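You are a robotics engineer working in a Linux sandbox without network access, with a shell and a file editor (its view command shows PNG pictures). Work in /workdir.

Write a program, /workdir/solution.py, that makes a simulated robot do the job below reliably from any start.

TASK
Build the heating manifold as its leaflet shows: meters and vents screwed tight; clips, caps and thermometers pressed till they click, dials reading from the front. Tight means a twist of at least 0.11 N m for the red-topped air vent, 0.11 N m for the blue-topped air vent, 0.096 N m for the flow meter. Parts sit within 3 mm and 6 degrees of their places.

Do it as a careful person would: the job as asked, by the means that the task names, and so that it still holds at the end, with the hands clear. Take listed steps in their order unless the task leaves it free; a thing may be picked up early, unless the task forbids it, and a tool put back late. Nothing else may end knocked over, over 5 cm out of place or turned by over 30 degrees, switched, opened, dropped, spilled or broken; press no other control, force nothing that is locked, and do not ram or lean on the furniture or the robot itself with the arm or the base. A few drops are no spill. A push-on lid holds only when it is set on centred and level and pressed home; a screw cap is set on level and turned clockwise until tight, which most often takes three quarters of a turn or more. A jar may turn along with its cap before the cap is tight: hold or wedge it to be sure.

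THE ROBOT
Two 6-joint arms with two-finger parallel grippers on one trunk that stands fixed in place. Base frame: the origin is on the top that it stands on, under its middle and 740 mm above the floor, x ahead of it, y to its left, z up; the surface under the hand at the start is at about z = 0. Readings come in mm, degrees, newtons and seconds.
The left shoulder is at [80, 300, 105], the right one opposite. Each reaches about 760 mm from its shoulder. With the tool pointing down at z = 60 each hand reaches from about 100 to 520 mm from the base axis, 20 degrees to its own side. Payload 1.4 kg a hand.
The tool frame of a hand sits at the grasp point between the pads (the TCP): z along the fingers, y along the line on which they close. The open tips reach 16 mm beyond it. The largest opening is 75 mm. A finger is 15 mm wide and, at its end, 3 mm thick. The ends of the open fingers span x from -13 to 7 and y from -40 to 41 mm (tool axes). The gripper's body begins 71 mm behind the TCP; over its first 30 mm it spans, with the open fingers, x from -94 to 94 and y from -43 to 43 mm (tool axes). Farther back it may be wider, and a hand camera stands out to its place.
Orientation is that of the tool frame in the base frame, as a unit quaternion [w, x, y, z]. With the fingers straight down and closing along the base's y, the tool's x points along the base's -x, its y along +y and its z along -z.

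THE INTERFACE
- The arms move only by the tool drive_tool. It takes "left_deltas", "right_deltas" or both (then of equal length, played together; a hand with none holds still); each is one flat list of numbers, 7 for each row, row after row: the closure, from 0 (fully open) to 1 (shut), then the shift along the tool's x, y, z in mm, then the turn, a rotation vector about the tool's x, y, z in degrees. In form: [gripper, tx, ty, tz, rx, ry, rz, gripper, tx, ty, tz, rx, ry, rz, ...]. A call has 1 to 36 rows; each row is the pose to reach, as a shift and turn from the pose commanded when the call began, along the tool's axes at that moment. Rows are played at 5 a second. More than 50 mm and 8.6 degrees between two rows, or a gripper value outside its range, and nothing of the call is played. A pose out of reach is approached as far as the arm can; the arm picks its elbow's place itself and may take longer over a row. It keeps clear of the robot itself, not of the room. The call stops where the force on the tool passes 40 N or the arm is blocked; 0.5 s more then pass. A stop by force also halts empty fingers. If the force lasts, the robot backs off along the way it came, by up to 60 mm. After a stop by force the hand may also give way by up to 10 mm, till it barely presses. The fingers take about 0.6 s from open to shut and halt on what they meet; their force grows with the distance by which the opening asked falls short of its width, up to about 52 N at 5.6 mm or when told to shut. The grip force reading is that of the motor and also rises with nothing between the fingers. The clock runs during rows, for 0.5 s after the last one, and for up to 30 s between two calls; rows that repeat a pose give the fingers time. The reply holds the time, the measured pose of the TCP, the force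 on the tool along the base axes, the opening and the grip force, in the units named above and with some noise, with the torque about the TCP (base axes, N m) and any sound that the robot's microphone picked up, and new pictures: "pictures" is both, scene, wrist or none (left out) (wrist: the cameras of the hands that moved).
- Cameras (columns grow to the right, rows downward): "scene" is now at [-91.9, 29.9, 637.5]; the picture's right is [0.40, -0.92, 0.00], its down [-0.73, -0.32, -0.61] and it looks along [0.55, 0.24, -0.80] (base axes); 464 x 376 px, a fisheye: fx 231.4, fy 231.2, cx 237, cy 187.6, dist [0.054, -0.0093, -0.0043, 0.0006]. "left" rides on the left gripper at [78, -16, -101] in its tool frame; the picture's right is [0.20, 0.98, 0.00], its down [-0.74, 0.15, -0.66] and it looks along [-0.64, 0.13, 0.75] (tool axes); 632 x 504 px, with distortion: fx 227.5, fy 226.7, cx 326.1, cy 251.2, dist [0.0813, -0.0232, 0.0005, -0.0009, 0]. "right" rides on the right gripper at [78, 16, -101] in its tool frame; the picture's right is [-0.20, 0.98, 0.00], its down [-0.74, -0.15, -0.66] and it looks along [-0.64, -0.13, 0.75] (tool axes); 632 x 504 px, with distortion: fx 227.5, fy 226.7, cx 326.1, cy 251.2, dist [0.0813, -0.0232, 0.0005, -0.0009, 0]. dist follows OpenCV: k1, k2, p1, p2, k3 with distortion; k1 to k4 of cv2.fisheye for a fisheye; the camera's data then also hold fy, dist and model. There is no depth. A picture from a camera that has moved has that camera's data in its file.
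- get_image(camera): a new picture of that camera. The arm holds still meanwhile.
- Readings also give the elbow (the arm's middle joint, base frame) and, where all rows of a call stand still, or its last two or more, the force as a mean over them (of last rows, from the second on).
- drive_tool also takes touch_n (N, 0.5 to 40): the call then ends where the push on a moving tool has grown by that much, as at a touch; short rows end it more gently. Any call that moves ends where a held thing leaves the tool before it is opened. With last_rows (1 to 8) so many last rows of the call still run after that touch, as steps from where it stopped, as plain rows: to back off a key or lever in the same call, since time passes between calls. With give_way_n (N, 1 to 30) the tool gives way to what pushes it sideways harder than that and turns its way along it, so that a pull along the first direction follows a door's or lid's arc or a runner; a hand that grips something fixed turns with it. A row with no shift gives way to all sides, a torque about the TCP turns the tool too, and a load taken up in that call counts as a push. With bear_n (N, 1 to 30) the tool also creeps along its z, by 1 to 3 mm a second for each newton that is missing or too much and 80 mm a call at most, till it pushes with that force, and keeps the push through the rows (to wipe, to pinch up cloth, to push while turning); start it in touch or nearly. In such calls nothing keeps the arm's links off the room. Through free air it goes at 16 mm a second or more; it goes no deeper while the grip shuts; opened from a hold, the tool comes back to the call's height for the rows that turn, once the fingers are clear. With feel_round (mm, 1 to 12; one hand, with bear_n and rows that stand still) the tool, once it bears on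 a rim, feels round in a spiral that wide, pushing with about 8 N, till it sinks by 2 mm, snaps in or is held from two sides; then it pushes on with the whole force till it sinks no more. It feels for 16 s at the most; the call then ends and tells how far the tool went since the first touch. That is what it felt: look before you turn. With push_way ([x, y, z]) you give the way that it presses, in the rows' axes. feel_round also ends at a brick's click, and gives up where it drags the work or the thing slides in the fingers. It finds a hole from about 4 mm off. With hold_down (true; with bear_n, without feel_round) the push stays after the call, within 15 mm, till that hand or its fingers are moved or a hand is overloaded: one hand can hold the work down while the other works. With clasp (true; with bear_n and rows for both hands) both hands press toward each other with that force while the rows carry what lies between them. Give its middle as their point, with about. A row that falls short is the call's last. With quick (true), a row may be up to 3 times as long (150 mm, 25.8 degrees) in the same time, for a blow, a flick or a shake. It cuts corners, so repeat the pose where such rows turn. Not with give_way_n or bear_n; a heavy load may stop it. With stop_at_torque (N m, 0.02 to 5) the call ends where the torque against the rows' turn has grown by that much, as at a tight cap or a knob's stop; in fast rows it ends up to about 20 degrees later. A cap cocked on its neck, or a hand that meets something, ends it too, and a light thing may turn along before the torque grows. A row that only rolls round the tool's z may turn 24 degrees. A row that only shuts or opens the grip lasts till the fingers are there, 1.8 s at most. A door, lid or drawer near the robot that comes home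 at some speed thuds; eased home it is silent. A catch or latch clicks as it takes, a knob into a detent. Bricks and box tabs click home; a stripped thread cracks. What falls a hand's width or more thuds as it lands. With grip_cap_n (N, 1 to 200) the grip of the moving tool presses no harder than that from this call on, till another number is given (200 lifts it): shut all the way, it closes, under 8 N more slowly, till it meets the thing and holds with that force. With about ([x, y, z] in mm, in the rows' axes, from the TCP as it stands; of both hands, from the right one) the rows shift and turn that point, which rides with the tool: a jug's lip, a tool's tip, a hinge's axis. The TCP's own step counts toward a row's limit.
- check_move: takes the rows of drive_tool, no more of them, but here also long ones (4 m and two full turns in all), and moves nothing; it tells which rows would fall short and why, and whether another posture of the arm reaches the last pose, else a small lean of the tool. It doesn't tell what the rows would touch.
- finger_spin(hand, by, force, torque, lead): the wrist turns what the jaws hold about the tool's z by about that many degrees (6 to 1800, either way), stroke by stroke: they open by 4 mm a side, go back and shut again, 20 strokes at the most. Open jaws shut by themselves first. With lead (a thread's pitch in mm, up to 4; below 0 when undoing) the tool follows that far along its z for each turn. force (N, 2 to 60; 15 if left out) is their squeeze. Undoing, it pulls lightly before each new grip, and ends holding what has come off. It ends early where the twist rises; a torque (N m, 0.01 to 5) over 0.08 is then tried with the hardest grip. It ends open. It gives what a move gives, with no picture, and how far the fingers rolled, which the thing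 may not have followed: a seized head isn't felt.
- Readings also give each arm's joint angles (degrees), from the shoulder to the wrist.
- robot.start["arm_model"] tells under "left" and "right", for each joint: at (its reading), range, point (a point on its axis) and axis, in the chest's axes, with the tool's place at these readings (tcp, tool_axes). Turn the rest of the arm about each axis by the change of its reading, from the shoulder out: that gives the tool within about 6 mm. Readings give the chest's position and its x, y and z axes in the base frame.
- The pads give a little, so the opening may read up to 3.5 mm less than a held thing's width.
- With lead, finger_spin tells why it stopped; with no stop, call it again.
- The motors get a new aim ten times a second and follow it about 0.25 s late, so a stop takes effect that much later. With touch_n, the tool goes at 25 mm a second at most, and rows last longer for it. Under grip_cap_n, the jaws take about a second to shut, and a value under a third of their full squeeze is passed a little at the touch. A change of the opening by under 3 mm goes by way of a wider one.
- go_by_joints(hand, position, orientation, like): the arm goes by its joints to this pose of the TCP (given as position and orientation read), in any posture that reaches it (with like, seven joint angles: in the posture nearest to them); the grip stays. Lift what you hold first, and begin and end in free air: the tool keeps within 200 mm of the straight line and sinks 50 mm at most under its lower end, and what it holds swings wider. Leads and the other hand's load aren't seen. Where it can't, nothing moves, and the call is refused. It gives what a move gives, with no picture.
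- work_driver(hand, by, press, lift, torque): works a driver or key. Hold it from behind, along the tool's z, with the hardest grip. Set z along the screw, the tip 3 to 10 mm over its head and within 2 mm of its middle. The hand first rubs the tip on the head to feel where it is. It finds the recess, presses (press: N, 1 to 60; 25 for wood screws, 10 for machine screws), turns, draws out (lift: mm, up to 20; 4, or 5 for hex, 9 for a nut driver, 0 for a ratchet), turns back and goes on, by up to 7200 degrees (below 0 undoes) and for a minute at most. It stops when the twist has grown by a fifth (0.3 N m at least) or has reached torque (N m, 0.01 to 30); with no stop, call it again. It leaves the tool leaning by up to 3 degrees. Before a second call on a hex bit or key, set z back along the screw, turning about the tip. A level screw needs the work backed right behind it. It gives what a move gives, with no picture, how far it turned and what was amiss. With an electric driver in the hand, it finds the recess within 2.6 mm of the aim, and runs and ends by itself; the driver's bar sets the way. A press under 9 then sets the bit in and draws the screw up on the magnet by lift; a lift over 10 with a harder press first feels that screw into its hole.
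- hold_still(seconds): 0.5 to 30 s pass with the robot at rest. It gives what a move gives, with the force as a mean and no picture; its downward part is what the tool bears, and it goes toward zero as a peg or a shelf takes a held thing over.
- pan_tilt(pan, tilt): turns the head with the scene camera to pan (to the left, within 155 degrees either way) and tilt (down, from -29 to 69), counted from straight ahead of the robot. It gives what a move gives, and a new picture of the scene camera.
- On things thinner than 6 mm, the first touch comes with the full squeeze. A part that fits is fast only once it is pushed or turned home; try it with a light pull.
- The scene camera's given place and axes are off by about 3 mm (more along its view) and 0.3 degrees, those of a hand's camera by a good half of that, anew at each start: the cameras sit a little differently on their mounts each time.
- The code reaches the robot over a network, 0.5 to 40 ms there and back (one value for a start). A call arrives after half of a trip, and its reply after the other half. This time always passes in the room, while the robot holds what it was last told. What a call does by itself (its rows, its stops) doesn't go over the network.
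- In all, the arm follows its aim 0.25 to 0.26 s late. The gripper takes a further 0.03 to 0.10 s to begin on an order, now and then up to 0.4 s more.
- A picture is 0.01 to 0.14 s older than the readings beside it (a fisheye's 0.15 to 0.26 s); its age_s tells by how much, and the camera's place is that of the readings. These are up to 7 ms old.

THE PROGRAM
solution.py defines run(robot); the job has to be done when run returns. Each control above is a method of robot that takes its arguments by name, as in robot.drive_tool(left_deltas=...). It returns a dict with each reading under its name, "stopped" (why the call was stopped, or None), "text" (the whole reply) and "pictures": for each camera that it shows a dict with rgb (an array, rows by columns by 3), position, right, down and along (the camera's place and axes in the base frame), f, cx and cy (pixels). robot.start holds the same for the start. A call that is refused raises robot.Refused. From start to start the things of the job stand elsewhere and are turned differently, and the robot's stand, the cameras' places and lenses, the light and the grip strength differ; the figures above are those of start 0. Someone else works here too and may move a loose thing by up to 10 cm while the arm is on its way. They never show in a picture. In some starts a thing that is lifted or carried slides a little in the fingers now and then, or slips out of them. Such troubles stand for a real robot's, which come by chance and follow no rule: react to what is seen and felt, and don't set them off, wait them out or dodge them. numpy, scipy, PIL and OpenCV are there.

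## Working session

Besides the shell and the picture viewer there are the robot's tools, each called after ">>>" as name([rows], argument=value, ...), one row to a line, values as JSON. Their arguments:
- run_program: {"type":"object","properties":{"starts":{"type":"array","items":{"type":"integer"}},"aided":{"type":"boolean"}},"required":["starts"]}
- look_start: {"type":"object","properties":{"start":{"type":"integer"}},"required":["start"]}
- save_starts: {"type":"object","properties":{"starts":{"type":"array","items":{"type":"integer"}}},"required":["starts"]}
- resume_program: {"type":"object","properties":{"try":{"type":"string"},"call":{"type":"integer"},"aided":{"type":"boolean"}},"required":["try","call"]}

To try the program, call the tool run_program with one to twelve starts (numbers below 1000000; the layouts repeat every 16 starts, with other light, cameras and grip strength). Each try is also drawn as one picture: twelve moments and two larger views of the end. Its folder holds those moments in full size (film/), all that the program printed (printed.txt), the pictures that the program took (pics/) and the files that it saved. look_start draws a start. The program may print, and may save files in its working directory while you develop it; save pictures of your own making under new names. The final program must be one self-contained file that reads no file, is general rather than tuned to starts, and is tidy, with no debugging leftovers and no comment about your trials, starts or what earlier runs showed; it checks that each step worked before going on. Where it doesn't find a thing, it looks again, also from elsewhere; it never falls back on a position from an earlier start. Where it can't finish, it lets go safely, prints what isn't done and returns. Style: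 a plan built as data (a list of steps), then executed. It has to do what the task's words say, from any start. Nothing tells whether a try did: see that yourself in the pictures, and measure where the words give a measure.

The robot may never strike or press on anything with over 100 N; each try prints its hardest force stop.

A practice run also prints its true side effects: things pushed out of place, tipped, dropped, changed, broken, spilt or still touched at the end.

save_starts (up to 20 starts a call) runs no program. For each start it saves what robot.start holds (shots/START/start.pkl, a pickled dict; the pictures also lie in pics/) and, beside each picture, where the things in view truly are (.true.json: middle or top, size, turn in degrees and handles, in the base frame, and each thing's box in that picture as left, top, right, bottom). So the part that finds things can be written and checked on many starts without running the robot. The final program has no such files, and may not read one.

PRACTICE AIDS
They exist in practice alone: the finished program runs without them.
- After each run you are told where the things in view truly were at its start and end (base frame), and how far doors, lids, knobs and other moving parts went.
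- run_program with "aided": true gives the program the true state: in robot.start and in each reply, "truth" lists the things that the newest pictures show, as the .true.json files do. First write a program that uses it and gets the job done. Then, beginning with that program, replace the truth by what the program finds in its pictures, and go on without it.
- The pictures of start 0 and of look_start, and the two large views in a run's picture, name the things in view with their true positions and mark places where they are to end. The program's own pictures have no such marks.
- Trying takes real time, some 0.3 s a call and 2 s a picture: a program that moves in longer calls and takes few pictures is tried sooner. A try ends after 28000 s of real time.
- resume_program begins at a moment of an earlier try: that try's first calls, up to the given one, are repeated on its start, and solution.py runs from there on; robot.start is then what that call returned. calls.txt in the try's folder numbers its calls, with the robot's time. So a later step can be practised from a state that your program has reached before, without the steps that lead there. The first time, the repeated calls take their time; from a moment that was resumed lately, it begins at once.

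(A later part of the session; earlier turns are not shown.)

```bash
cd /workdir && cat src/35_kinds.py src/60_arm.py src/45_view.py
```

```text
# ---------------------------------------------------------------------------
# Kinds of parts: how each may rest and be gripped
# ---------------------------------------------------------------------------

TILTS = np.arange(-105, 106, 7.5)


def about_z(angle):
    return pose(axes=rot(EZ * angle))


def resting(height, turn=(0, 0, 0), middle=0.0):
    """A part's pose over a point of a level surface; the point of its axis at middle is at that height."""
    return pose(EZ * height, rot(turn)) @ pose(-EZ * middle)


class Grip:
    """A way to hold a part: the fingertips at a point of it, turned about its axis and tilted."""

    def __init__(self, point, width, spin, tilt, depth, cost):
        self.point, self.width, self.tilt, self.depth = np.array(point, float), width, tilt, depth
        self.frame = pose(point, rot(EZ * spin) @ rot(-EY * tilt) @ DOWN) @ pose(-EZ * depth)
        self.cost = cost + ((tilt - 12) / 25) ** 2


def grips(point, width, spins=(0,), tilts=TILTS, depth=8.0, cost=0.0):
    return [Grip(point, width, spin, tilt, depth, cost) for spin in spins for tilt in tilts]


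class Kind:
    """A kind of part, of which the kit has count. It looks the same at so many turns about its z, sinks so far
    into a tray's hole, and is spotted by its signs: a point of it for each telling material."""

    def __init__(self, name, count, shape, turns, signs, holds, rests=(), sink=0.0, load=0.0):
        self.name, self.count, self.shape, self.signs = name, count, shape, signs
        self.grips, self.sink, self.load = holds, sink, load
        self.turns = np.array([about_z(360 * i / turns) for i in range(turns)])
        self.round = turns > 2
        self.rests = [np.eye(4), *rests]
        self.outline = Body(shape, np.eye(4)).edges(EZ * 1e3)[0]
        self.middle = (self.outline.min(0) + self.outline.max(0)) / 2
        self.radius = norm(self.outline - self.middle).max()
        self.hull = self.outline[np.unique(np.round(self.outline / 5), axis=0, return_index=True)[1]]


def bar_kind(name, colour):
    holds = grips((0, 0, 36), 32, (0, 180), np.arange(-15, 23, 7.5), 3)
    return Kind(name, 1, bar_shape(colour), 1, {colour: (-143, 0, 38)}, holds, sink=12, load=0.5)


def vent_kind(name, colour):
    holds = grips((0, 0, 37), 27) + grips((0, 0, 44), 27, cost=0.5)
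    signs = {colour: (0, 0, 53), BRASS: (0, 0, 32)}
    return Kind(name, 1, vent_shape(colour), 24, signs, holds, [resting(13.9, (0, 90, 0), 30)], 8)


def dial_kind(name, colour):
    holds = grips((0, 0, 27), 40, np.arange(0, 360, 15), np.arange(-45, 61, 15))
    return Kind(name, 1, dial_shape(colour), 1, {colour: (0, 0, 28)}, holds, sink=12)


RED_BAR, BLUE_BAR = bar_kind("red bar", RED), bar_kind("blue bar", BLUE)
RED_VENT, BLUE_VENT = vent_kind("red vent", RED), vent_kind("blue vent", BLUE)
RED_DIAL, BLUE_DIAL = dial_kind("red thermometer", RED), dial_kind("blue thermometer", BLUE)
CLIP = Kind("clip", 4, clip_shape(), 2, {BLACK: (0, 0, 35)},
            grips((0, 0, 33), 45, depth=3) + grips((0, 0, 42), 45, cost=1) + grips((0, 20, 36), 18, (90, 270), cost=6),
            [resting(22.4, (90, 0, 0), 25), resting(9, (0, 90, 0), 25), resting(24.8, (180, 0, 0), 25)])
METER = Kind("flow meter", 3, METER_SHAPE, 24, {RED: (0, 0, 21)},
             grips((0, 0, 21), 21, depth=9) + grips((0, 0, 42), 13, cost=1.5), [resting(10.7, (0, 95, 0), 27.4)], 8)
INSERT = Kind("valve insert", 3, INSERT_SHAPE, 24, {BRASS: (0, 0, 15)}, grips((0, 0, 18), 19, depth=12),
              [resting(9.5, (0, 81, 0), 11.3)], 11.3)
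CAP = Kind("valve cap", 3, CAP_SHAPE, 24, {BLUE: (0, 0, 17)}, grips((0, 0, 17), 32, depth=9),
           [resting(16, (0, 90, 0), 15), resting(15, (180, 0, 0), 15)])
BARS, VENTS, DIALS = [RED_BAR, BLUE_BAR], [RED_VENT, BLUE_VENT], [RED_DIAL, BLUE_DIAL]
KINDS = [*BARS, CLIP, METER, INSERT, CAP, *VENTS, *DIALS]


# ---------------------------------------------------------------------------
# Moving an arm
# ---------------------------------------------------------------------------

FULL_OPENING = 75.0


def between(start, end, stride, turn=8.0):
    """Poses on the straight way from start to end, at most stride mm and turn degrees apart."""
    twist = twist_to(start, end)
    count = int(max(norm(twist[:3]) / stride, norm(twist[3:]) / turn)) + 1
    return [moved(start, twist * (i + 1) / count) for i in range(count)]


class Arm:
    """One arm. Paths are lists of joint readings; poses are where the tool truly is."""

    STICK = np.array([0.18, 0.4, 0.35, 0.25, 0.15, 0.3])
    DRAG = np.array([0.1, 0.2, 0.25, 0.25, 0.1, 0.15])
    SPRINGS = np.array([80, 80, 80, 10, 10, 10]) * RAD

    def __init__(self, robot, side, estimate):
        self.robot, self.side, self.sign = robot, side, 1 if side == "left" else -1
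        self.model = ArmModel(robot.start, side, estimate)
        self.kin = self.model.kin
        self.opening, self.heard = FULL_OPENING, ""
        self.held, self.grip, self.in_hand = None, None, np.eye(4)
        self.parking = pose((130, 550 * self.sign, 200), rot(EZ * 75 * self.sign) @ rot(-EY * 20) @ DOWN)
        self.note(robot.start)
        self.aim = self.angles

    @property
    def pose(self):
        return self.model.tool_pose(self.angles)

    @property
    def parked(self):
        return norm(twist_to(self.pose, self.parking)[:3]) < 30

    def note(self, reply):
        self.angles = self.kin.exact(read_pose(reply, self.side))
        self.width = reply[self.side + "_gripper_width"]
        self.reply, self.heard = reply, self.heard + " " + str(reply.get("heard", ""))

    def send(self, aims, **options):
        """Plays a row for each aim, and more where they lie far apart. Tells whether all were played."""
        frames = [self.kin.forward(aim)[0] for aim in [self.aim, *aims]]
        rows = [frame for a, b in zip(frames, frames[1:]) for frame in between(a, b, 49, 8.5)]
        closure, origin = float(np.clip(1 - self.opening / FULL_OPENING, 0, 1)), frames[0]
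        for first in range(0, len(rows), 36):
            steps = inv(origin) @ np.array(rows[first:first + 36])
            deltas = [float(x) for step in steps for x in (closure, *step[:3, 3], *rotvec(step[:3, :3]))]
            self.note(self.robot.drive_tool(**{self.side + "_deltas": deltas}, **options))
            if self.reply["stopped"] or "out of reach" in self.reply["text"]:
                self.aim = self.angles
                return False
            origin = origin @ steps[-1]
        self.aim = aims[-1]
        return True

    def led(self, path):
        """The aims for a path: each joint's aim runs ahead by what its friction holds back."""
        aims, last = [], self.angles
        for angles in path:
            moving = abs(angles - last) > 0.25
            self.model.sense = np.where(moving, np.sign(angles - last), self.model.sense)
            last = np.where(moving, angles, last)
            aims.append(angles + self.DRAG * self.model.sense * (last != self.angles))
        return aims

    def paced(self, corners, stride=42.0, turn=7.2):
        """A path through these joint readings, in rows that ease in and out."""
        corners = [self.angles, *corners]
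        fine = np.vstack([np.linspace(a, b, 12, endpoint=False) for a, b in zip(corners, corners[1:])] + corners[-1:])
        poses = [self.kin.forward(angles)[0] for angles in fine]
        steps = np.array([twist_to(a, b) for a, b in zip(poses, poses[1:])])
        marks = np.r_[0, np.cumsum(np.maximum(norm(steps[:, :3]) / stride, norm(steps[:, 3:]) / turn) + 1e-6)]
        count = int(np.ceil(marks[-1] + 1))
        speeds = np.minimum(1, 0.5 * np.minimum(np.arange(count) + 1, count - np.arange(count)))
        wanted = np.cumsum(speeds) / speeds.sum() * marks[-1]
        return list(np.stack([np.interp(wanted, marks, joint) for joint in fine.T], 1))

    def follow(self, path, rest=1, **options):
        """Follows a path; tells whether it got to the end."""
        return self.send(self.led(path + path[-1:] * rest), **options)

    def arrive(self, path):
        """Follows a path and shakes the joints free at its end, so that they come to rest at their aims."""
        done = self.send(self.led(path) + [path[-1] + self.STICK * k for k in (2, -1.8, 1.5, -1.2, 0.9, -0.5, 0, 0)])
        self.aim = self.angles
        return done

    def line(self, goal, stride=15.0, start=None):
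        return [self.model.angles_for(frame) for frame in between(self.pose if start is None else start, goal, stride, 6)]

    def come_down(self, goal, height, within):
        """Comes straight down on a pose from this height, and once or twice more if it ends beside it."""
        aim = goal
        for _ in range(3):
            above = raised(aim, height)
            self.follow(self.line(above) + self.line(aim, max(2.5, height / 4), above), 0)
            error = twist_to(self.pose, goal)
            trace("came", error)
            if norm(error[:3] * [1, 1, 0.3]) < within:
                break
            aim, height = moved(aim, 0.7 * error), 6

    def pushing(self, angles, point, force):
        """By how much the aims must lie beyond these readings for the tool to push with this force."""
        _, points, axes = self.kin.forward(angles)
        return (np.cross(axes, point - points) @ force) / 1000 / self.SPRINGS

    def open_to(self, opening, **options):
        self.opening = opening
        self.send([self.aim] * 2, **options)

    def ease(self):
        """Stops pressing on what it touches."""
        self.send([(self.aim + self.angles) / 2, self.angles])

    def withdraw(self, rise):
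        """Goes straight up, and then on to where the hand is clear and has a view of the place."""
        above = raised(self.pose, rise)
        return self.follow(self.line(above, 7) + self.line(withdrawn(self, above, 0), 20, above))

    def bodies(self):
        fingers = [Body(FINGER_SHAPES[s], self.pose @ pose(EY * s * self.width / 2), True) for s in (-1, 1)]
        return fingers + [Body(PALM_SHAPE, self.pose, True)]

    def links(self):
        points = self.kin.forward(self.angles + self.model.slack(self.angles))[1]
        joints = [self.kin.base, *points[1:4], apply(self.pose, (-44, 0, -150))]
        return [Body([Lathe([(0, -40, HAND), (50, -40, HAND), (50, norm(b - a) + 30, HAND), (0, norm(b - a) + 30, HAND)],
                            a, unit(b - a))], np.eye(4)) for a, b in zip(joints, joints[1:])]

    def camera_pose(self):
        return self.model.camera_pose(self.angles)

    def camera_jacobian(self):
        return self.model.camera_jacobian(self.angles)

    def picture(self):
        return Picture(self.robot.get_image(camera=self.side)["pictures"][self.side])


class Head:
    """The scene camera."""

    def __init__(self, estimate):
        self.estimate, self.error = estimate, estimate.add(np.zeros(6), [3, 3, 4, 0.3, 0.3, 0.3])
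        self.given = np.eye(4)

    def take(self, reply):
        picture = Picture(reply["pictures"]["scene"])
        self.given = picture.given
        return picture

    def camera_pose(self):
        return moved(self.given, self.estimate.mean[self.error])

    def camera_jacobian(self):
        return np.eye(len(self.estimate.mean))[self.error]


# ---------------------------------------------------------------------------
# Telling materials by their colour
# ---------------------------------------------------------------------------

# The shades of each material as a mixture of Gaussians over log brightness, log red/green and log blue/green,
# all relative to the table: weight, mean and the lower triangle of the covariance's root, in hundredths.
SHADES = [
    (TABLE, 95, 0, 0, 0, 19, -1, 2, 1, 0, 3), (TABLE, 5, -45, 2, 0, 24, 0, 3, 0, -1, 3),
    (SLATE, 95, -25, 6, 19, 23, 0, 3, 1, -1, 3), (SLATE, 5, -86, 7, 12, 32, 0, 6, 1, 0, 5),
    (WHITE, 54, 8, 15, 9, 51, -2, 3, 2, -2, 4), (WHITE, 46, 44, 15, 10, 31, -7, 6, 7, -4, 6),
    (RED, 64, -91, 131, -22, 37, -9, 20, 8, 4, 11), (RED, 36, -22, 121, 3, 27, -12, 18, 3, -2, 3),
    (BLUE, 52, -8, -42, 78, 22, 5, 15, -6, -8, 7), (BLUE, 48, -82, -19, 74, 26, -4, 18, 2, -11, 6),
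    (BLACK, 45, -45, 16, 14, 23, -1, 2, 1, -1, 2), (BLACK, 44, -121, 27, -3, 38, -1, 7, 1, -8, 6),
    (BLACK, 11, -147, 45, -35, 27, -2, 8, 0, -12, 10),
    (WOOD, 86, 28, 32, -24, 20, -3, 6, 3, -5, 5), (WOOD, 14, -28, 39, -27, 37, -1, 4, 0, -3, 6),
    (BARK, 54, -98, 36, -29, 26, 0, 6, -1, -4, 5), (BARK, 46, -85, 42, -33, 32, -4, 5, 8, -9, 10),
    (BRASS, 47, -22, 29, -30, 41, -6, 7, 13, -8, 9), (BRASS, 31, -82, 13, -31, 31, 1, 6, -7, 3, 15),
    (BRASS, 22, -61, 54, -59, 27, -4, 6, 4, -3, 10),
    (STEEL, 66, 34, 13, 13, 29, -2, 4, 2, -3, 3), (STEEL, 34, -58, 18, 4, 44, 6, 8, -8, -10, 5)]
SURE = 25


def likelihoods(picture, near):
    """For each material, each pixel's log likelihood in tenths. The table, the greenest near thing, sets the balance."""
    logs = np.log(picture.smooth + 8)
    shade = np.stack([logs.mean(-1), logs[..., 0] - logs[..., 1], logs[..., 2] - logs[..., 1]], -1)
    sample = shade[near] if near.mean() > 0.02 else shade.reshape(-1, 3)
    green = -sample[:, 1] - 0.6 * np.maximum(sample[:, 2], -0.4) - (sample[:, 2] > 0.3)
    shade -= np.median(sample[green > np.percentile(green, 90) - 0.08], 0)
    density = np.full((len(COLOURS), *shade.shape[:2]), 0.03, np.float32)
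    for material, weight, *numbers in SHADES:
        root = np.zeros((3, 3), np.float32)
        root[np.tril_indices(3)] = np.array(numbers[3:]) / 100
        white = (shade - np.float32(numbers[:3]) / 100) @ np.linalg.inv(root).T
        distance = np.minimum(np.einsum("...i,...i", white, white), 60)
        density[material] += np.exp(-distance / 2) * np.float32(weight / 1575 / np.linalg.det(root))
    return np.rint(10 * np.log(density)).astype(np.int8)


class View:
    """A located picture beside a drawing of what is known to be in it."""

    def __init__(self, picture, robot):
        self.picture, self.robot = picture, robot
        hidden = np.uint8(picture.rgb.max(-1) < 4)
        for body in robot:
            u, v = self.covered(body, 2)[0].T
            hidden[v, u] = 1
        self.masked = cv2.dilate(hidden, np.ones((7, 7))) > 0
        self.likes = likelihoods(picture, self.onto((abs(GRID - (350, 0)) < (350, 600)).all(-1)) & ~self.masked)
        self.best = self.likes.max(0)
        self.reset([], np.ones(CELLS, bool))

    @property
    def eye(self):
        return self.picture.pose[:3, 3]

    def scale(self, point):
        """Pixels for each mm at a point."""
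        return self.picture.focal[0] / norm(point - self.eye)

    def covered(self, body, stride=None):
        """The pixels that a body covers, its depth and material there, and the area that each stands for."""
        outline = self.picture.project(apply(body.pose, body.corners()))
        low = np.clip(outline.min(0) - 4, 0, self.picture.size).astype(int)
        high = np.clip(outline.max(0) + 5, 0, self.picture.size).astype(int)
        stride = stride or max(1, int(np.sqrt((high - low).prod() / (300 + 60 * len(body.shape)))))
        pixels = np.mgrid[low[0]:high[0]:stride, low[1]:high[1]:stride].reshape(2, -1).T
        depth, material, _ = cast([body], self.eye, self.picture.rays(pixels) if len(pixels) else np.zeros((0, 3)))
        hit = np.isfinite(depth)
        return pixels[hit], depth[hit], material[hit], stride ** 2

    def shows(self, point):
        """The scale at which a point shows; zero if it is hidden or out of the picture."""
        pixel = self.picture.project(point)
        if not self.picture.inside(pixel, 8) or (point - self.eye) @ self.picture.pose[:3, 2] < 0:
            return 0
        u, v = pixel.astype(int)
        return self.scale(point) * (not self.masked[v, u] and self.depth[v, u] > norm(point - self.eye) - 25)

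    def draw(self, body, stride=1):
        pixels, depth, material, _ = self.covered(body, stride)
        nearer = depth < self.depth[pixels[:, 1], pixels[:, 0]]
        u, v = pixels[nearer].T
        self.depth[v, u], self.expected[v, u] = depth[nearer], self.likes[material[nearer], v, u]
        self.taken[v, u] = ~np.isin(material[nearer], (SLATE, WOOD, BARK))

    def onto(self, cells):
        """Which pixels look onto these cells of the table."""
        rays = self.picture.rays(np.mgrid[2:self.picture.size[0]:4, 2:self.picture.size[1]:4].T)
        ground = self.eye + rays * self.eye[2] / np.maximum(-rays[:, 2:], 1e-3)
        return cells[cells_of(ground)].reshape(self.picture.size[::-1] // 4).repeat(4, 0).repeat(4, 1)

    def reset(self, bodies, field):
        """Draws the known things afresh. Where a pixel looks beyond the field, nothing in it counts as new."""
        self.expected = np.where(self.onto(field), self.likes[TABLE], self.best)
        self.depth, self.taken = np.full(self.best.shape, np.inf, np.float32), np.zeros(self.best.shape, bool)
        for body in bodies:
            self.draw(body)

    def gains(self, part, shifts=np.zeros((1, 3))):
        """For each shift of a part: how much better it explains the picture, and how much of it would show."""
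        pixels, depth, material, area = self.covered(part)
        places = part.middle + shifts
        offsets = np.rint(self.picture.project(places) - self.picture.project(part.middle)).astype(int)
        farther = norm(places - self.eye) - norm(part.middle - self.eye)
        u, v = pixels[:, 0] + offsets[:, :1], pixels[:, 1] + offsets[:, 1:]
        shown = (u >= 0) & (v >= 0) & (u < self.picture.size[0]) & (v < self.picture.size[1])
        u, v = u * shown, v * shown
        shown &= ~self.masked[v, u] & (depth + farther[:, None] < self.depth[v, u] + 3)
        gain = np.clip(self.likes[material, v, u] - self.expected[v, u], -SURE, SURE)
        return np.stack([(gain * shown).sum(1) / SURE, shown.sum(1)]) * area / self.scale(part.middle)

    def odd(self, material, u=slice(None), v=slice(None)):
        """Whether pixels show this material where bare ground was expected."""
        like = self.likes[material, v, u]
        return (like - self.expected[v, u] > 12) & (like > self.best[v, u] - 20) & ~(self.masked | self.taken)[v, u]

    def patches(self, material):
        """The middles of the odd patches of a material, and their radii in pixels."""
        odd = cv2.medianBlur(np.uint8(self.odd(material)), 3)
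        radius = cv2.GaussianBlur(cv2.distanceTransform(odd, cv2.DIST_L2, 3), (0, 0), 1)
        v, u = np.nonzero((radius > 0.9) & (radius == cv2.dilate(radius, np.ones((11, 11)))))
        return np.c_[u, v], radius[v, u]


# The ink on a thermometer's face: radius, angle and weight of the hub, the needle, the numerals and the unit.
DIAL_INK = np.array([(0, 0, 1.5), *[(r, 157.5, 1) for r in (3, 5.5, 8, 10.5, 13)],
                     (9.7, 225, 0.6), (9.7, 90, 1), (9.7, 22.5, 1), (9.7, -45, 1), (10.3, 272, 1.5)])


def dial_spin(picture, dial):
    """By how much a thermometer's face is turned from the pose it is thought to have."""
    face = np.dstack([*(np.mgrid[-80:81, -80:81] / 4), np.full((161, 161), DIAL_TOP)])
    ink = -picture.colours(picture.project(apply(dial.pose, face))).min(-1)
    ink = cv2.GaussianBlur(ink, (0, 0), 3.2)
    ink = np.minimum(ink - np.median(ink[30:130, 30:130]), 90)
    spins = np.arange(-180, 180, 0.5)
    radius, angle, weight = DIAL_INK.T
    angles = (angle + spins[:, None]) * RAD
    marks = np.dstack([np.cos(angles), np.sin(angles)]) * radius[:, None] * 4 + 80
    scores = [cv2.remap(ink, np.float32(marks + shift)[..., ::-1].copy(), None, cv2.INTER_LINEAR) @ weight
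              for shift in itertools.product(range(-4, 5), repeat=2)]
    return spins[np.max(scores, 0).argmax()]
```

```bash
cd /workdir && cat dev/pl.py dev/dbg.py dev/full.py dev/data.py dev/d2.py dev/vw.py dev/aid.py; ls runs | tail -20; ls runs/019_start25
```

```text
from snapv import *
import lib
lib.trace=lambda *a:None
def state(d,n=None):
    fs=sorted(glob.glob('/workdir/runs/%s/state_*.gz'%d),key=lambda f:int(f.split('_')[-1].split('.')[0]))
    return undump(fs[-1] if n is None else [f for f in fs if int(f.split('_')[-1].split('.')[0])<=n][-1])
def why(arm,room,kind,frame,rise,grips=None):
    for g in (grips or kind.grips):
        fr=frame@kind.turns@g.frame
        st=np.stack([fr,raised(fr,rise/2),raised(fr,rise),withdrawn(arm,fr,rise)],1)
        ang,sp=arm.model.reach(st);m=hand_margins(arm,room,st,g.width+PLAY).min(1);ok=sp.min(1)
        i=np.argmax(np.minimum(ok,3)*100+np.minimum(m,[1,2,6]).sum(1))
        if ok[i]>-3: print(arm.side,g.point,g.tilt,'spare',sp[i].round(),'margins',m[i].round())
def roommap(W,out='/workdir/tmp/a.png'):
    h=W.heights();im=cv2.applyColorMap(np.uint8(np.clip(h*2,0,255)),cv2.COLORMAP_TURBO)[::-1,::-1][60:480].copy();cv2.imwrite(out,im)
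import pickle, os, sys, time, io, glob
np.set_printoptions(suppress=True,precision=2,linewidth=200)
class Tap:
    def __init__(s,r,n=0):
        s.r=r;s.start=r.start;s.Refused=r.Refused;s.n=n;s.log=[];s.truth={};s.t=0;s.pics=0
        s.see(r.start)
    def see(s,r):
        if 'time' in r: s.t=r['time']
        if r.get('truth'): s.last_truth=r['truth']
    def __getattr__(s,name):
        if name in ("last_truth","G"): raise AttributeError(name)
        f=getattr(s.r,name)
        def call(**k):
            r=f(**k);s.n+=1;s.see(r)
            s.log.append((s.n,name,k,{a:b for a,b in r.items() if a!='pictures'}))
            extra=[l for l in r['text'].split('\n') if l and not any(l.startswith(p) for p in ('time','left_','right_','chest','head pan','left joints','right joints','truth','stop','heard: snap'))]
            if (extra or r['stopped']) and name not in('get_image','pan_tilt'): trace('  #',(r['stopped'] or '').replace('; the commanded pose is now the measured one','')[:110],' / '.join(extra)[:160])
            return r
        return call
TAP=[None];TR=open('trace.txt','w')
def trace(*a):
    def f(x):
        if isinstance(x,(float,np.floating)): return '%.2f'%x
        if isinstance(x,np.ndarray): return '['+' '.join('%.1f'%v for v in x.ravel())+']'
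        return str(x)
    print(TAP[0].n if TAP[0] else '',*map(f,a),file=TR,flush=True)
_G=globals()
def _statics():
    d={}
    for k in KINDS:
        d['k'+k.name]=k;d['s'+k.name]=k.shape
        for i,g in enumerate(k.grips): d['g%s%d'%(k.name,i)]=g
    for n,v in list(_G.items()):
        if isinstance(v,type) and v.__module__==Thing.__module__: d['c'+n]=v
    for i,st in enumerate(PLAN): d['step%d'%i]=st
    d['plate']=PLATE_SHAPE;d['robot']=TAP[0]
    for s in (-1,1): d['f%d'%s]=FINGER_SHAPES[s]
    d['palm']=PALM_SHAPE
    return d
def _blank(c): return c.__new__(c)
def dump(o,path):
    ids={id(v):k for k,v in _statics().items() if v is not None};ids[id(_blank)]='blank'
    class P(pickle.Pickler):
        def persistent_id(s,x): return ids.get(id(x))
    P(open(path,'wb')).dump(o)
def undump(path):
    d=_statics()
    class U(pickle.Unpickler):
        def persistent_load(s,k): return d[k]
    import gzip
    return U((gzip.open if path.endswith('.gz') else open)(path,'rb')).load()
def checkpoint(H):
    import gzip,shutil
    dump(H,'state.tmp')
    with open('state.tmp','rb') as a,gzip.open('state_%d.pkl.gz'%TAP[0].n,'wb',1) as b: shutil.copyfileobj(a,b)
    os.remove('state.tmp');trace('checkpoint')
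def save_log():
    pickle.dump(TAP[0].log,open('log.pkl','wb'))
def snap(name,pic,bodies,others=()):
    os.makedirs('snaps',exist_ok=True)
    import copy
    p=copy.copy(pic);p.smooth=None
    dump((p,[(b.shape,b.pose,b.held) for b in bodies],[(b.shape,b.pose,b.held) for b in others]),'snaps/%04d_%s.pkl'%(TAP[0].n,name))
def survey_truth(start):
    d=glob.glob('/workdir/runs/00[89]_start%d'%(start%16))[0];L=pickle.load(open(d+'/log.pkl','rb'));st=pickle.load(open(d+'/start.pkl','rb'))
    U=[]
    for r in [st]+L:
        for t in r.get('truth',[]):
            if not any(u['name']==t['name'] and norm(np.array(u['centre'])-t['centre'])<9 for u in U): U.append(t)
    return U
def start_number(): return int(os.getcwd().split('start')[-1])
def keep_views(search):
    if os.environ.get('NOKEEP'): return
    os.makedirs('views',exist_ok=True)
    import copy
    out=[]
    for v in search.views:
        p=copy.copy(v.picture);p.smooth=None;out.append((p,[(b.shape,b.pose,b.held) for b in v.robot]))
    W=search.world
    dump((out,W),'views/%04d.pkl'%TAP[0].n)
_trace=trace
def trace(*a):
    if a and a[0]=='offer':
        if a[3]>.3 and (a[3]<.55 or a[2][1]<.5): _trace('   offer',a[1].kind.name,a[1].middle.round(),'' if a[1].upright else 'lying',a[2][1],a[3],'ACC' if a[3]+a[2][1]>a[2][0] else '')
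    else: _trace(*a)
def true_error(H,part,seat):
    """truth of the nearest like thing, relative to the seat (in the true plate's frame)"""
    T=TAP[0]
    if not hasattr(T,'last_truth') or 'last_truth' not in T.__dict__: return ''
    if 'G' not in T.__dict__:
        m=np.array([t['centre'] for t in survey_truth(start_number()) if t['name']=='flow meter'])
        T.G=H.world.plate.pose@inv(level_pose(m[0,0]-65,m[:,1].max()+217,0,0))
    key={'thermometer':'thermometer'}.get(part.kind.name.split()[-1],part.kind.name.split()[-1])
    c=[t for t in T.last_truth if key in t['name'] and norm(apply(T.G,t['centre'])-part.middle)<30]
    if not c: return 'T?'
    t=c[0];p=apply(T.G,t['centre'])-apply(seat,part.kind.middle*[1,1,0])
    return 'T[%.0f %.0f %.0f yaw %.0f tilt %s]'%(p[0],p[1],t.get('foot_top_z',[t['centre'][2]])[0]-seat[2,3],wrap(t['yaw']+heading(T.G[:,0])-heading(seat[:,0])),t.get('tilt'))
_run=run
_co=Fitter.carry_out
def _carry(self,step):
    trace('####',PLAN.index(step),step,'t=%d'%TAP[0].t)
    _co(self,step);checkpoint(self)
Fitter.carry_out=_carry
def run(robot):
    TAP[0]=Tap(robot)
    try: _run(TAP[0])
    except Exception:
        import traceback;trace('CRASH',traceback.format_exc());raise
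    finally:
        import resource;trace('END t=%d cpu=%d mem=%d'%(TAP[0].t,time.process_time(),resource.getrusage(0).ru_maxrss//1024));save_log()
from lib import *
def load(s):
    d=glob.glob('/workdir/runs/00[89]_start%d'%s)[0];L=pickle.load(open(d+'/log.pkl','rb'));st=pickle.load(open(d+'/start.pkl','rb'))
    T={}
    for r in [st]+L:
        for t in r.get('truth',[]): T[t['name'],round(t['centre'][0]/8),round(t['centre'][1]/8)]=t
    U=[]
    for t in T.values():
        if not any(u['name']==t['name'] and norm(np.array(u['centre'])-t['centre'])<9 for u in U): U.append(t)
    return st,[r for r in L if r['pictures']],U
if __name__=='__main__':
    for s in range(16):
        st,L,U=load(s);m=np.array([t['centre'] for t in U if t['name']=='flow meter'])
        print(s,len(L),len(U),'plate',m[0,0]-65,m[:,1].max()+217,'|',' '.join('%s(%d,%d,%d)%s'%(t['name'].replace('-topped air ','').replace('valve ','').replace('dial ','')[:5],*t['centre'],'L%d'%t['tilt'] if t.get('tilt') else '') for t in U if 'insert' in t['name'] or 'vent' in t['name'] or 'therm' in t['name'] or t.get('tilt')))
from vw import *
import lib
def redo(f,n0=11,verbose=True):
    V,W=loadviews(f);W.misses=[];old=W.parts;W.parts=[];W.bare[:]=False
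    def tr(*a):
        if a[0]=='offer' and a[3]>.2 and verbose and (a[3]<.55 or a[2][1]<.5): print('   offer',a[1].kind.name,a[1].middle.round(),'' if a[1].upright else 'lying','%.2f %.2f'%(a[2][1],a[3]))
    lib.trace=tr
    S=Search(W)
    for i,views in enumerate([V[:n0]]+[[v] for v in V[n0:]]):
        map_clutter(W,views);S.demand=max(1-.03*i,.7);S.add(views);print(i,[k.name for k in W.missing()])
        if not W.missing(): break
    return V,W,S
if __name__=='__main__':
    V,W,S=redo(sys.argv[1])
    for p in W.parts:
        if p.kind in BARS+VENTS+[CLIP]: print(p.kind.name,p.middle.round())
from snapv import *
def loadviews(f):
    out,W=undump(f);V=[]
    for p,R in out:
        p.smooth=cv2.GaussianBlur(p.rgb.astype(np.float32),(0,0),0.6);V.append(View(p,[Body(*b) for b in R]))
    return V,W
if __name__=='__main__':
    out,W=undump(sys.argv[1]);idx=[int(a) for a in sys.argv[2:]];ims=[]
    for i in idx:
        p,R=out[i];p.smooth=cv2.GaussianBlur(p.rgb.astype(np.float32),(0,0),0.6)
        ims.append(overlay(p,W.parts,W.things[:3]+[Body(*b) for b in R],1,flip=not p.fisheye))
    sheet(ims,2,labels=idx)
TRUE_KINDS={'red-ended manifold bar':RED_BAR,'blue-ended manifold bar':BLUE_BAR,'valve insert':INSERT,'bar clip':CLIP,'flow meter':METER,'valve cap':CAP,'red-topped air vent':RED_VENT,'blue-topped air vent':BLUE_VENT}
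LY=[]
def true_world(W,U):
    m=np.array([t['centre'] for t in U if t['name']=='flow meter']);px,py=m[0,0]-65,m[:,1].max()+217
    bb=[t for t in U if 'manifold' in t['name'] and 40<t['centre'][2]<44][-1];LT=level_pose(*bb['centre'][:2],0,bb['yaw'])@pose((1.4,-80 if 'red' in bb['name'] else 0,0))
    W.plate=Thing(PLATE_SHAPE,level_pose(px,py,0,0));W.mark(W.plate,[.01]*3)
    W.trays=[Thing(tray_shape(300,230,BAR_HOLES),LT,holes=BAR_HOLES),Thing(tray_shape(280,250,PART_HOLES),level_pose(px+30,py-310,0,0),holes=PART_HOLES)]
    for t in W.trays: W.mark(t,[3,3,1])
    for k,x in ((RED_DIAL,50),(BLUE_DIAL,-50)): W.parts.append(Thing(k.shape,LT@level_pose(x,-78,5,-90),k))
    for t in U:
        k=TRUE_KINDS.get(t['name'])
        if not k: continue
        if t.get('tilt'):
            T=level_pose(*t['centre'][:2],0,t['yaw'])@k.rests[1];LY.append(t)
        else:
            T=level_pose(*t['centre'][:2],t['foot_top_z'][0],t['yaw'])
            if 'manifold' in t['name']: T=T@pose((1.4,0,0))
        W.parts.append(Thing(k.shape,T,k))
    X,Y=np.meshgrid(*[np.arange(n)*CELL+c for n,c in zip(CELLS,CORNER)],indexing='ij')
    C=W.clutter
    C[(X>px+185)&(Y>py-210)&(Y<py+222)]=400;C[X>715]=400;C[(X>320)&(Y<py-485)]=100
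    C[np.hypot(X,Y)<45]=600
    for s in (-1,1): C[np.hypot(X-60,Y-300*s)<60]=160
009_start8
010_start4
011_start4
012_start4
013_start4
014_start4
015_start2
015_start4
015_start7
016_start4
017_start16
017_start17
018_start18
018_start19
018_start20
019_start21
019_start22
019_start23
019_start24
019_start25
calls.txt
film
film.png
log.pkl
pics
printed.txt
snaps
solution.py
state_105.pkl.gz
state_129.pkl.gz
state_151.pkl.gz
state_223.pkl.gz
state_290.pkl.gz
state_358.pkl.gz
state_376.pkl.gz
state_394.pkl.gz
state_46.pkl.gz
state_64.pkl.gz
state_84.pkl.gz
trace.txt
views
```

```bash
cd /workdir && cat src/50_kinematics.py; sed -n 1,93p src/30_models.py
```

```text
# ---------------------------------------------------------------------------
# Arm kinematics, and the estimate of what the arms' readings leave out
# ---------------------------------------------------------------------------

JOINTS = [0, 1, 3, 4, 5, 6]


def turns(axis, angles):
    """Rotation matrices about one axis, for an array of angles."""
    cross = np.cross(np.eye(3), axis)
    angles = np.asarray(angles)[..., None, None] * RAD
    return np.eye(3) + np.sin(angles) * cross + (1 - np.cos(angles)) * (cross @ cross)


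def turned(matrices, vectors):
    return (matrices @ vectors[..., None])[..., 0]


def signed_angle(a, b, axis):
    return np.arctan2((np.cross(a, b) * axis).sum(-1), (a * b).sum(-1)) / RAD


def screws(points, axes, origin):
    """Columns of the twists, at the origin, of one degree about each axis."""
    return np.c_[np.cross(axes, origin - points) * RAD, axes].T


class Kinematics:
    """A yaw joint, three parallel pitch joints and a wrist of two joints whose axes meet."""

    def __init__(self, start, side):
        model = start["arm_model"][side]
        chest = np.array(start["chest position"])
        self.at, self.range = np.array(model["at"])[JOINTS], np.array(model["range"])[JOINTS]
        self.points, self.axes = np.array(model["point"])[JOINTS] + chest, unit(np.array(model["axis"])[JOINTS])
        self.tool = pose(model["tcp"] + chest, Rotation.from_matrix(np.array(model["tool_axes"]).T).as_matrix())
        self.base = self.points[0] * [1, 1, 0]
        self.wrist = self.points[5] + self.axes[5] * ((self.points[4] - self.points[5]) @ self.axes[5])

    def forward(self, angles):
        """The tool's pose, and a point and the axis of each joint."""
        frame, points, axes = np.eye(4), [], []
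        for point, axis, change in zip(self.points, self.axes, angles - self.at):
            points.append(apply(frame, point))
            axes.append(frame[:3, :3] @ axis)
            turn = rot(axis * change)
            frame = frame @ pose(point - turn @ point, turn)
        return frame @ self.tool, np.array(points), np.array(axes)

    def inverse(self, poses):
        """Joint angles for an array of tool poses, and how far, roughly in degrees, the arm is from stretched."""
        yaw_axis, across, side_axis, roll_axis = self.axes[[0, 1, 4, 5]]
        motion = poses @ inv(self.tool)
        wrist = motion[..., :3, :3] @ self.wrist + motion[..., :3, 3] - self.base
        yaw = signed_angle((self.wrist - self.base) * [1, 1, 0], wrist * [1, 1, 0], yaw_axis)
        back = turns(yaw_axis, -yaw)
        spin, wrist = back @ motion[..., :3, :3], turned(back, wrist) + self.base
        roll_now = spin @ roll_axis
        side_now = unit(np.cross(across, roll_now)) * np.sign(np.cross(across, roll_axis) @ side_axis)
        pitch = signed_angle(side_axis, side_now, across)
        pitched = turns(across, pitch)
        side = signed_angle(pitched @ roll_axis, roll_now, side_now)
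        roll = signed_angle(side_now, spin @ side_axis, roll_now)
        upper, fore = np.diff(self.points[1:4], axis=0)
        reach = wrist + pitched @ (self.points[3] - self.wrist) - self.points[1]
        cosine = (norm(reach) ** 2 - upper @ upper - fore @ fore) / (2 * norm(upper) * norm(fore))
        elbow = np.arccos(np.clip(cosine, -1, 1)) / RAD - signed_angle(upper, fore, across)
        shoulder = signed_angle(upper + turns(across, elbow) @ fore, reach, across)
        angles = self.at + np.stack([yaw, shoulder, elbow, pitch - shoulder - elbow, side, roll], -1)
        return angles, (0.99 - cosine) * 200

    def skeleton(self, angles):
        """The shoulder, the elbow and the forearm's end for an array of joint angles."""
        change, across = angles - self.at, self.axes[1]
        upper, fore = np.diff(self.points[1:4], axis=0)
        elbow = self.points[1] + turns(across, change[..., 1]) @ upper
        end = elbow + turns(across, change[..., 1] + change[..., 2]) @ fore
        yaw = turns(self.axes[0], change[..., 0])
        return [turned(yaw, point - self.base) + self.base for point in (self.points[1] + 0 * elbow, elbow, end)]

    def exact(self, frame):
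        """The joint angles of one pose, polished."""
        angles = self.inverse(frame)[0]
        reached, points, axes = self.forward(angles)
        jacobian = screws(points, axes, reached[:3, 3])
        step = np.linalg.solve(jacobian.T @ jacobian + 1e-3 * np.eye(6), jacobian.T @ twist_to(reached, frame))
        return angles + np.clip(step, -1, 1)


class Estimate:
    """A Kalman filter over the errors of the arms and cameras and the places of the landmarks."""

    def __init__(self):
        self.mean, self.cov = np.zeros(0), np.zeros((0, 0))

    def add(self, mean, spread):
        index = np.arange(len(mean)) + len(self.mean)
        self.mean, self.cov = np.r_[self.mean, mean], np.pad(self.cov, (0, len(mean)))
        self.reset(index, mean, spread)
        return index

    def reset(self, index, mean, spread):
        self.mean[index], self.cov[index], self.cov[:, index] = mean, 0, 0
        self.cov[index, index] = np.square(spread)

    def update(self, measure, information):
        """Takes in a measurement; measure() gives its Jacobian and its residual at the present mean."""
        prior = self.mean.copy()
        for _ in range(3):
            jacobian, residual = measure()
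            shared = self.cov @ jacobian.T
            gain = shared @ np.linalg.solve(np.eye(len(residual)) + information @ jacobian @ shared, information)
            self.mean = prior + gain @ (residual + jacobian @ (self.mean - prior))
        self.cov = self.cov - gain @ shared.T
        self.cov = (self.cov + self.cov.T) / 2


class ArmModel:
    """Where an arm truly is: its readings with joint offsets, sag, play, a shifted base and a camera mount."""

    PLAY = np.array([0.12, 0, 0, 0, 0.04, 0.04])
    LOCAL = np.array([0.5, 0.5, 0.4, 0.1, 0.1, 0.1])

    def __init__(self, start, side, estimate):
        self.kin, self.estimate = Kinematics(start, side), estimate
        self.offsets = estimate.add(np.zeros(6), [1.5, 1.0, 1.0, 2.0, 2.0, 2.0])
        self.sags = estimate.add([0, 0.06, 0.08, 0.3, 0.85, 0.6], [0, 0.03, 0.05, 0.1, 0.2, 0.4])
        self.stand = estimate.add(np.zeros(6), [7, 7, 3, 0.7, 0.7, 0.5])
        self.mount = estimate.add(np.zeros(6), [2, 1.5, 2.5, 0.25, 0.25, 0.25])
        self.local = estimate.add(np.zeros(6), self.LOCAL)
        self.camera = inv(read_pose(start, side)) @ Picture(start["pictures"][side]).given
        self.sense, self.load = np.zeros(6), 0.0

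    def unsettle(self):
        """What held only for the last posture is forgotten."""
        self.estimate.reset(self.local, 0, self.LOCAL * (1 + self.load))

    def weights(self, angles):
        """The torque of gravity about each joint."""
        tool, points, axes = self.kin.forward(angles)
        masses = ((points[2], 1.0, 1), (points[3], 0.8, 2), (apply(tool, [-25, 0, -110]), 1.0, 5),
                  (tool[:3, 3], self.load, 5))
        return sum(mass * 9.81e-3 * (axes * np.cross(EZ, place - points)).sum(1) * (np.arange(6) <= last)
                   for place, mass, last in masses)

    def slack(self, angles):
        mean = self.estimate.mean
        return mean[self.offsets] + mean[self.sags] * self.weights(angles) - self.PLAY * self.sense

    def footing(self):
        return moved(pose(self.kin.base), self.estimate.mean[self.stand]) @ pose(-self.kin.base)

    def tool_pose(self, angles):
        frame = self.footing() @ self.kin.forward(angles + self.slack(angles))[0]
        return moved(frame, self.estimate.mean[self.local])

    def camera_pose(self, angles):
        return self.tool_pose(angles) @ moved(self.camera, self.estimate.mean[self.mount])

    def camera_jacobian(self, angles):
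        tool, points, axes = self.kin.forward(angles + self.slack(angles))
        eye = apply(tool, self.camera[:3, 3])
        jacobian = np.zeros((6, len(self.estimate.mean)))
        jacobian[:, self.offsets] = screws(points, axes, eye)
        jacobian[:, self.sags] = jacobian[:, self.offsets] * self.weights(angles)
        for index, origin, frame in ((self.stand, self.kin.base, np.eye(3)), (self.mount, eye, tool[:3, :3]),
                                     (self.local, tool[:3, 3], np.eye(3))):
            jacobian[:3, index[:3]] = frame
            jacobian[:, index[3:]] = screws(origin, frame.T, eye)
        return jacobian

    def angles_for(self, frame):
        """The readings at which the tool truly has this pose."""
        angles = self.kin.exact(inv(self.footing()) @ moved(frame, -self.estimate.mean[self.local]))
        return angles - self.slack(angles)

    def reach(self, frames):
        """Rough readings for an array of true poses, and the degrees left to the nearest limit."""
        angles, stretch = self.kin.inverse(inv(self.footing()) @ frames)
        angles = angles - self.estimate.mean[self.offsets]
        margin = np.minimum(angles - self.kin.range[:, 0], self.kin.range[:, 1] - angles).min(-1)
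        return angles, np.minimum(margin, stretch - 3 * abs(self.estimate.mean[self.offsets[2]]))


def read_pose(reply, side):
    w, x, y, z = reply[side + "_orientation"]
    return pose(reply[side + "_position"], Rotation.from_quat([x, y, z, w]).as_matrix())


# ---------------------------------------------------------------------------
# The kit and the hand, as shapes with their origin at the foot
# ---------------------------------------------------------------------------

PLATE_SIZE, PLATE_TOP, TRAY_TOP, DIAL_TOP = (190, 290), 7.8, 17.0, 33.0


def plate_shape():
    solids = [box((-95, 95), (-145, 145), (0, 7.8), SLATE, 5.1), box((-92.6, -79.4), (-55, 55), (7.8, 8), WHITE)]
    for y in (-85, 85):
        solids.append(box((-77.6, 77.6), (y - 13.8, y + 13.8), (7.8, 19.5), STEEL, 3.5))
    for x, colour in ((48, RED), (-48, BLUE)):
        solids.append(box((x - 12, x + 12), (108, 138), (7.8, 8), colour))
        for side in (-1, 1):
            solids.append(Lathe([(17.3, 7.8, WHITE), (17.3, 22.5, WHITE), (14, 20.5, WHITE), (14, 7.8, WHITE)],
                                (x, side * 50, 0)))
            solids.append(box((x - 16.6, x + 16.6), (side * 76.3, side * 93.7), (19.5, 30), BLACK))
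            solids += [box((x + a * 16.8, x + a * 25.1), (side * 85 + b * 11.7, side * 85 + b * 13.8),
                           (19.5, 29.4), STEEL, 2) for a in (-1, 1) for b in (-1, 1)]
    return solids


def tray_shape(length, width, holes):
    xs, ys = (-length / 2, length / 2), (-width / 2, width / 2)
    solids = [box(xs, ys, (TRAY_TOP - 0.1, TRAY_TOP), WOOD, 6.1), box(xs, ys, (0, TRAY_TOP - 0.1), BARK, 6.1)]
    return solids + [Lathe([(r, TRAY_TOP + 0.05, BARK), (0, TRAY_TOP + 0.05, BARK)], (x, y, 0))
                     for x, y, r in holes]


def tube(outer, inner, low, high, x, floor=51.1):
    return Lathe([(outer, low, BRASS), (outer, high, BRASS), (inner, high, BRASS), (inner, floor, BRASS),
                  (0, floor, BRASS)], (x, 0, 0))


def bar_shape(colour):
    solids = [beam((-104.5, 104.5), 16, 35, 2.5, STEEL), beam((-136.4, -105), 16, 35, 2.5, BRASS),
              beam((105, 136.4), 16, 35, 2.5, BRASS), beam((-139, -136.4), 16, 35, 2.5, colour),
              Lathe([(16.7, 139, colour), (16.7, 147.5, colour), (0, 147.5, colour)], (0, 0, 35), -EX),
              Lathe([(12.5, 136.4, BRASS), (12.5, 144.7, BRASS), (0, 144.7, BRASS)], (0, 0, 35), EX),
              box((-55, 55), (-16.2, -15), (28, 42), colour), tube(8.6, 6, 51, 74, -121), tube(10.3, 7.3, 51, 61, 121)]
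    for x in (-50, 0, 50):
        solids.append(Lathe([(0, 0, BRASS), (11, 0, BRASS), (11, 19, BRASS)], (x, 0, 0)))
        if colour == RED:
            solids.append(tube(12, 8.3, 51, 61, x))
        else:
            solids += [Lathe([(16, 51, BRASS), (16, 57, BRASS), (12.6, 57, BRASS)], (x, 0, 0)), tube(12.6, 9, 57, 66, x)]
    return solids


def clip_shape():
    bridge = [(x, side * y, z) for x in (-9, 9) for side in (-1, 1) for y, z in ((22.4, 44.7), (19.2, 49.8))]
    return [Hull(bridge, BLACK)] + [box((-9, 9), (side * 17.8, side * 22.4), (0, 44.7), BLACK) for side in (-1, 1)]


def vent_shape(colour):
    return [Lathe([(0, 0, BRASS), (5.5, 0, BRASS), (5.5, 8, BRASS), (9.4, 8, BRASS), (9.4, 14.6, BRASS),
                   (13.9, 17.6, BRASS), (13.9, 48, BRASS), (12.3, 49.2, colour), (12.3, 51.7, colour),
                   (4.4, 51.7, colour), (4.4, 58.7, colour), (0, 58.7, colour)])]


def dial_shape(colour):
    return [Lathe([(0, 0, BRASS), (4.5, 0, BRASS), (4.5, 21, colour), (19.9, 21, colour), (19.9, DIAL_TOP, colour),
                   (17.5, DIAL_TOP, WHITE), (0, DIAL_TOP, WHITE)])]


METER_SHAPE = [Lathe([(0, 0, BRASS), (6.7, 0, BRASS), (6.7, 7.8, BRASS), (9.8, 7.8, BRASS), (9.8, 14.4, RED),
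                      (10.8, 14.4, RED), (10.8, 27.5, RED), (6.6, 27.5, WHITE), (6.6, 54.6, WHITE), (5.5, 57.1, WHITE),
                      (0, 57.1, WHITE)])]
INSERT_SHAPE = [Lathe([(0, 0, BRASS), (7.6, 0, BRASS), (7.6, 10.9, BRASS), (9.2, 10.9, BRASS), (9.2, 22.3, BRASS),
                       (4, 22.3, STEEL), (1.7, 23, STEEL), (1.7, 28.4, STEEL), (0, 28.4, STEEL)])]
CAP_SHAPE = [Lathe([(0, 0, BLUE), (16, 0, BLUE), (16, 24.9, BLUE), (13.6, 29.7, BLUE), (0, 29.7, BLUE)])]

# Holes in the trays: x, y and radius.
BAR_HOLES = [(x, y, 12.5) for x in (-50, 0, 50) for y in (0, 80)] + [(x, -78, 5.5) for x in (-50, 50)]
PART_HOLES = [(x, y, 8.4) for x in (-30, 35) for y in (93, 31, -31)] + [(x, -93, 6.5) for x in (35, 102)]
PLATE_SHAPE = plate_shape()
TRAYS = [((300, 230), BAR_HOLES), ((280, 250), PART_HOLES)]

# A finger by its sections: z, the x of its back edge, and the y of its inner and outer face.
FINGER = np.array([(16, -4, 0, 2.8), (-15, -31, 0.3, 8), (-38, -52, 1.6, 16), (-62, -94, 3, 24), (-75, -94, 3, 24)])
FINGER_FRONT = 6.7


def finger_shape(side):
    corners = [[(x, side * y, z) for x in (back, FINGER_FRONT) for y in (inner, outer)]
               for z, back, inner, outer in FINGER]
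    return [Hull(a + b, HAND) for a, b in zip(corners, corners[1:])]


FINGER_SHAPES = {side: finger_shape(side) for side in (-1, 1)}
PALM_SHAPE = [box((-94, 8), (-45, 45), (-105, -70), HAND), Lathe([(32, -200, HAND), (32, -105, HAND)], (-44, 0, 0))]
```

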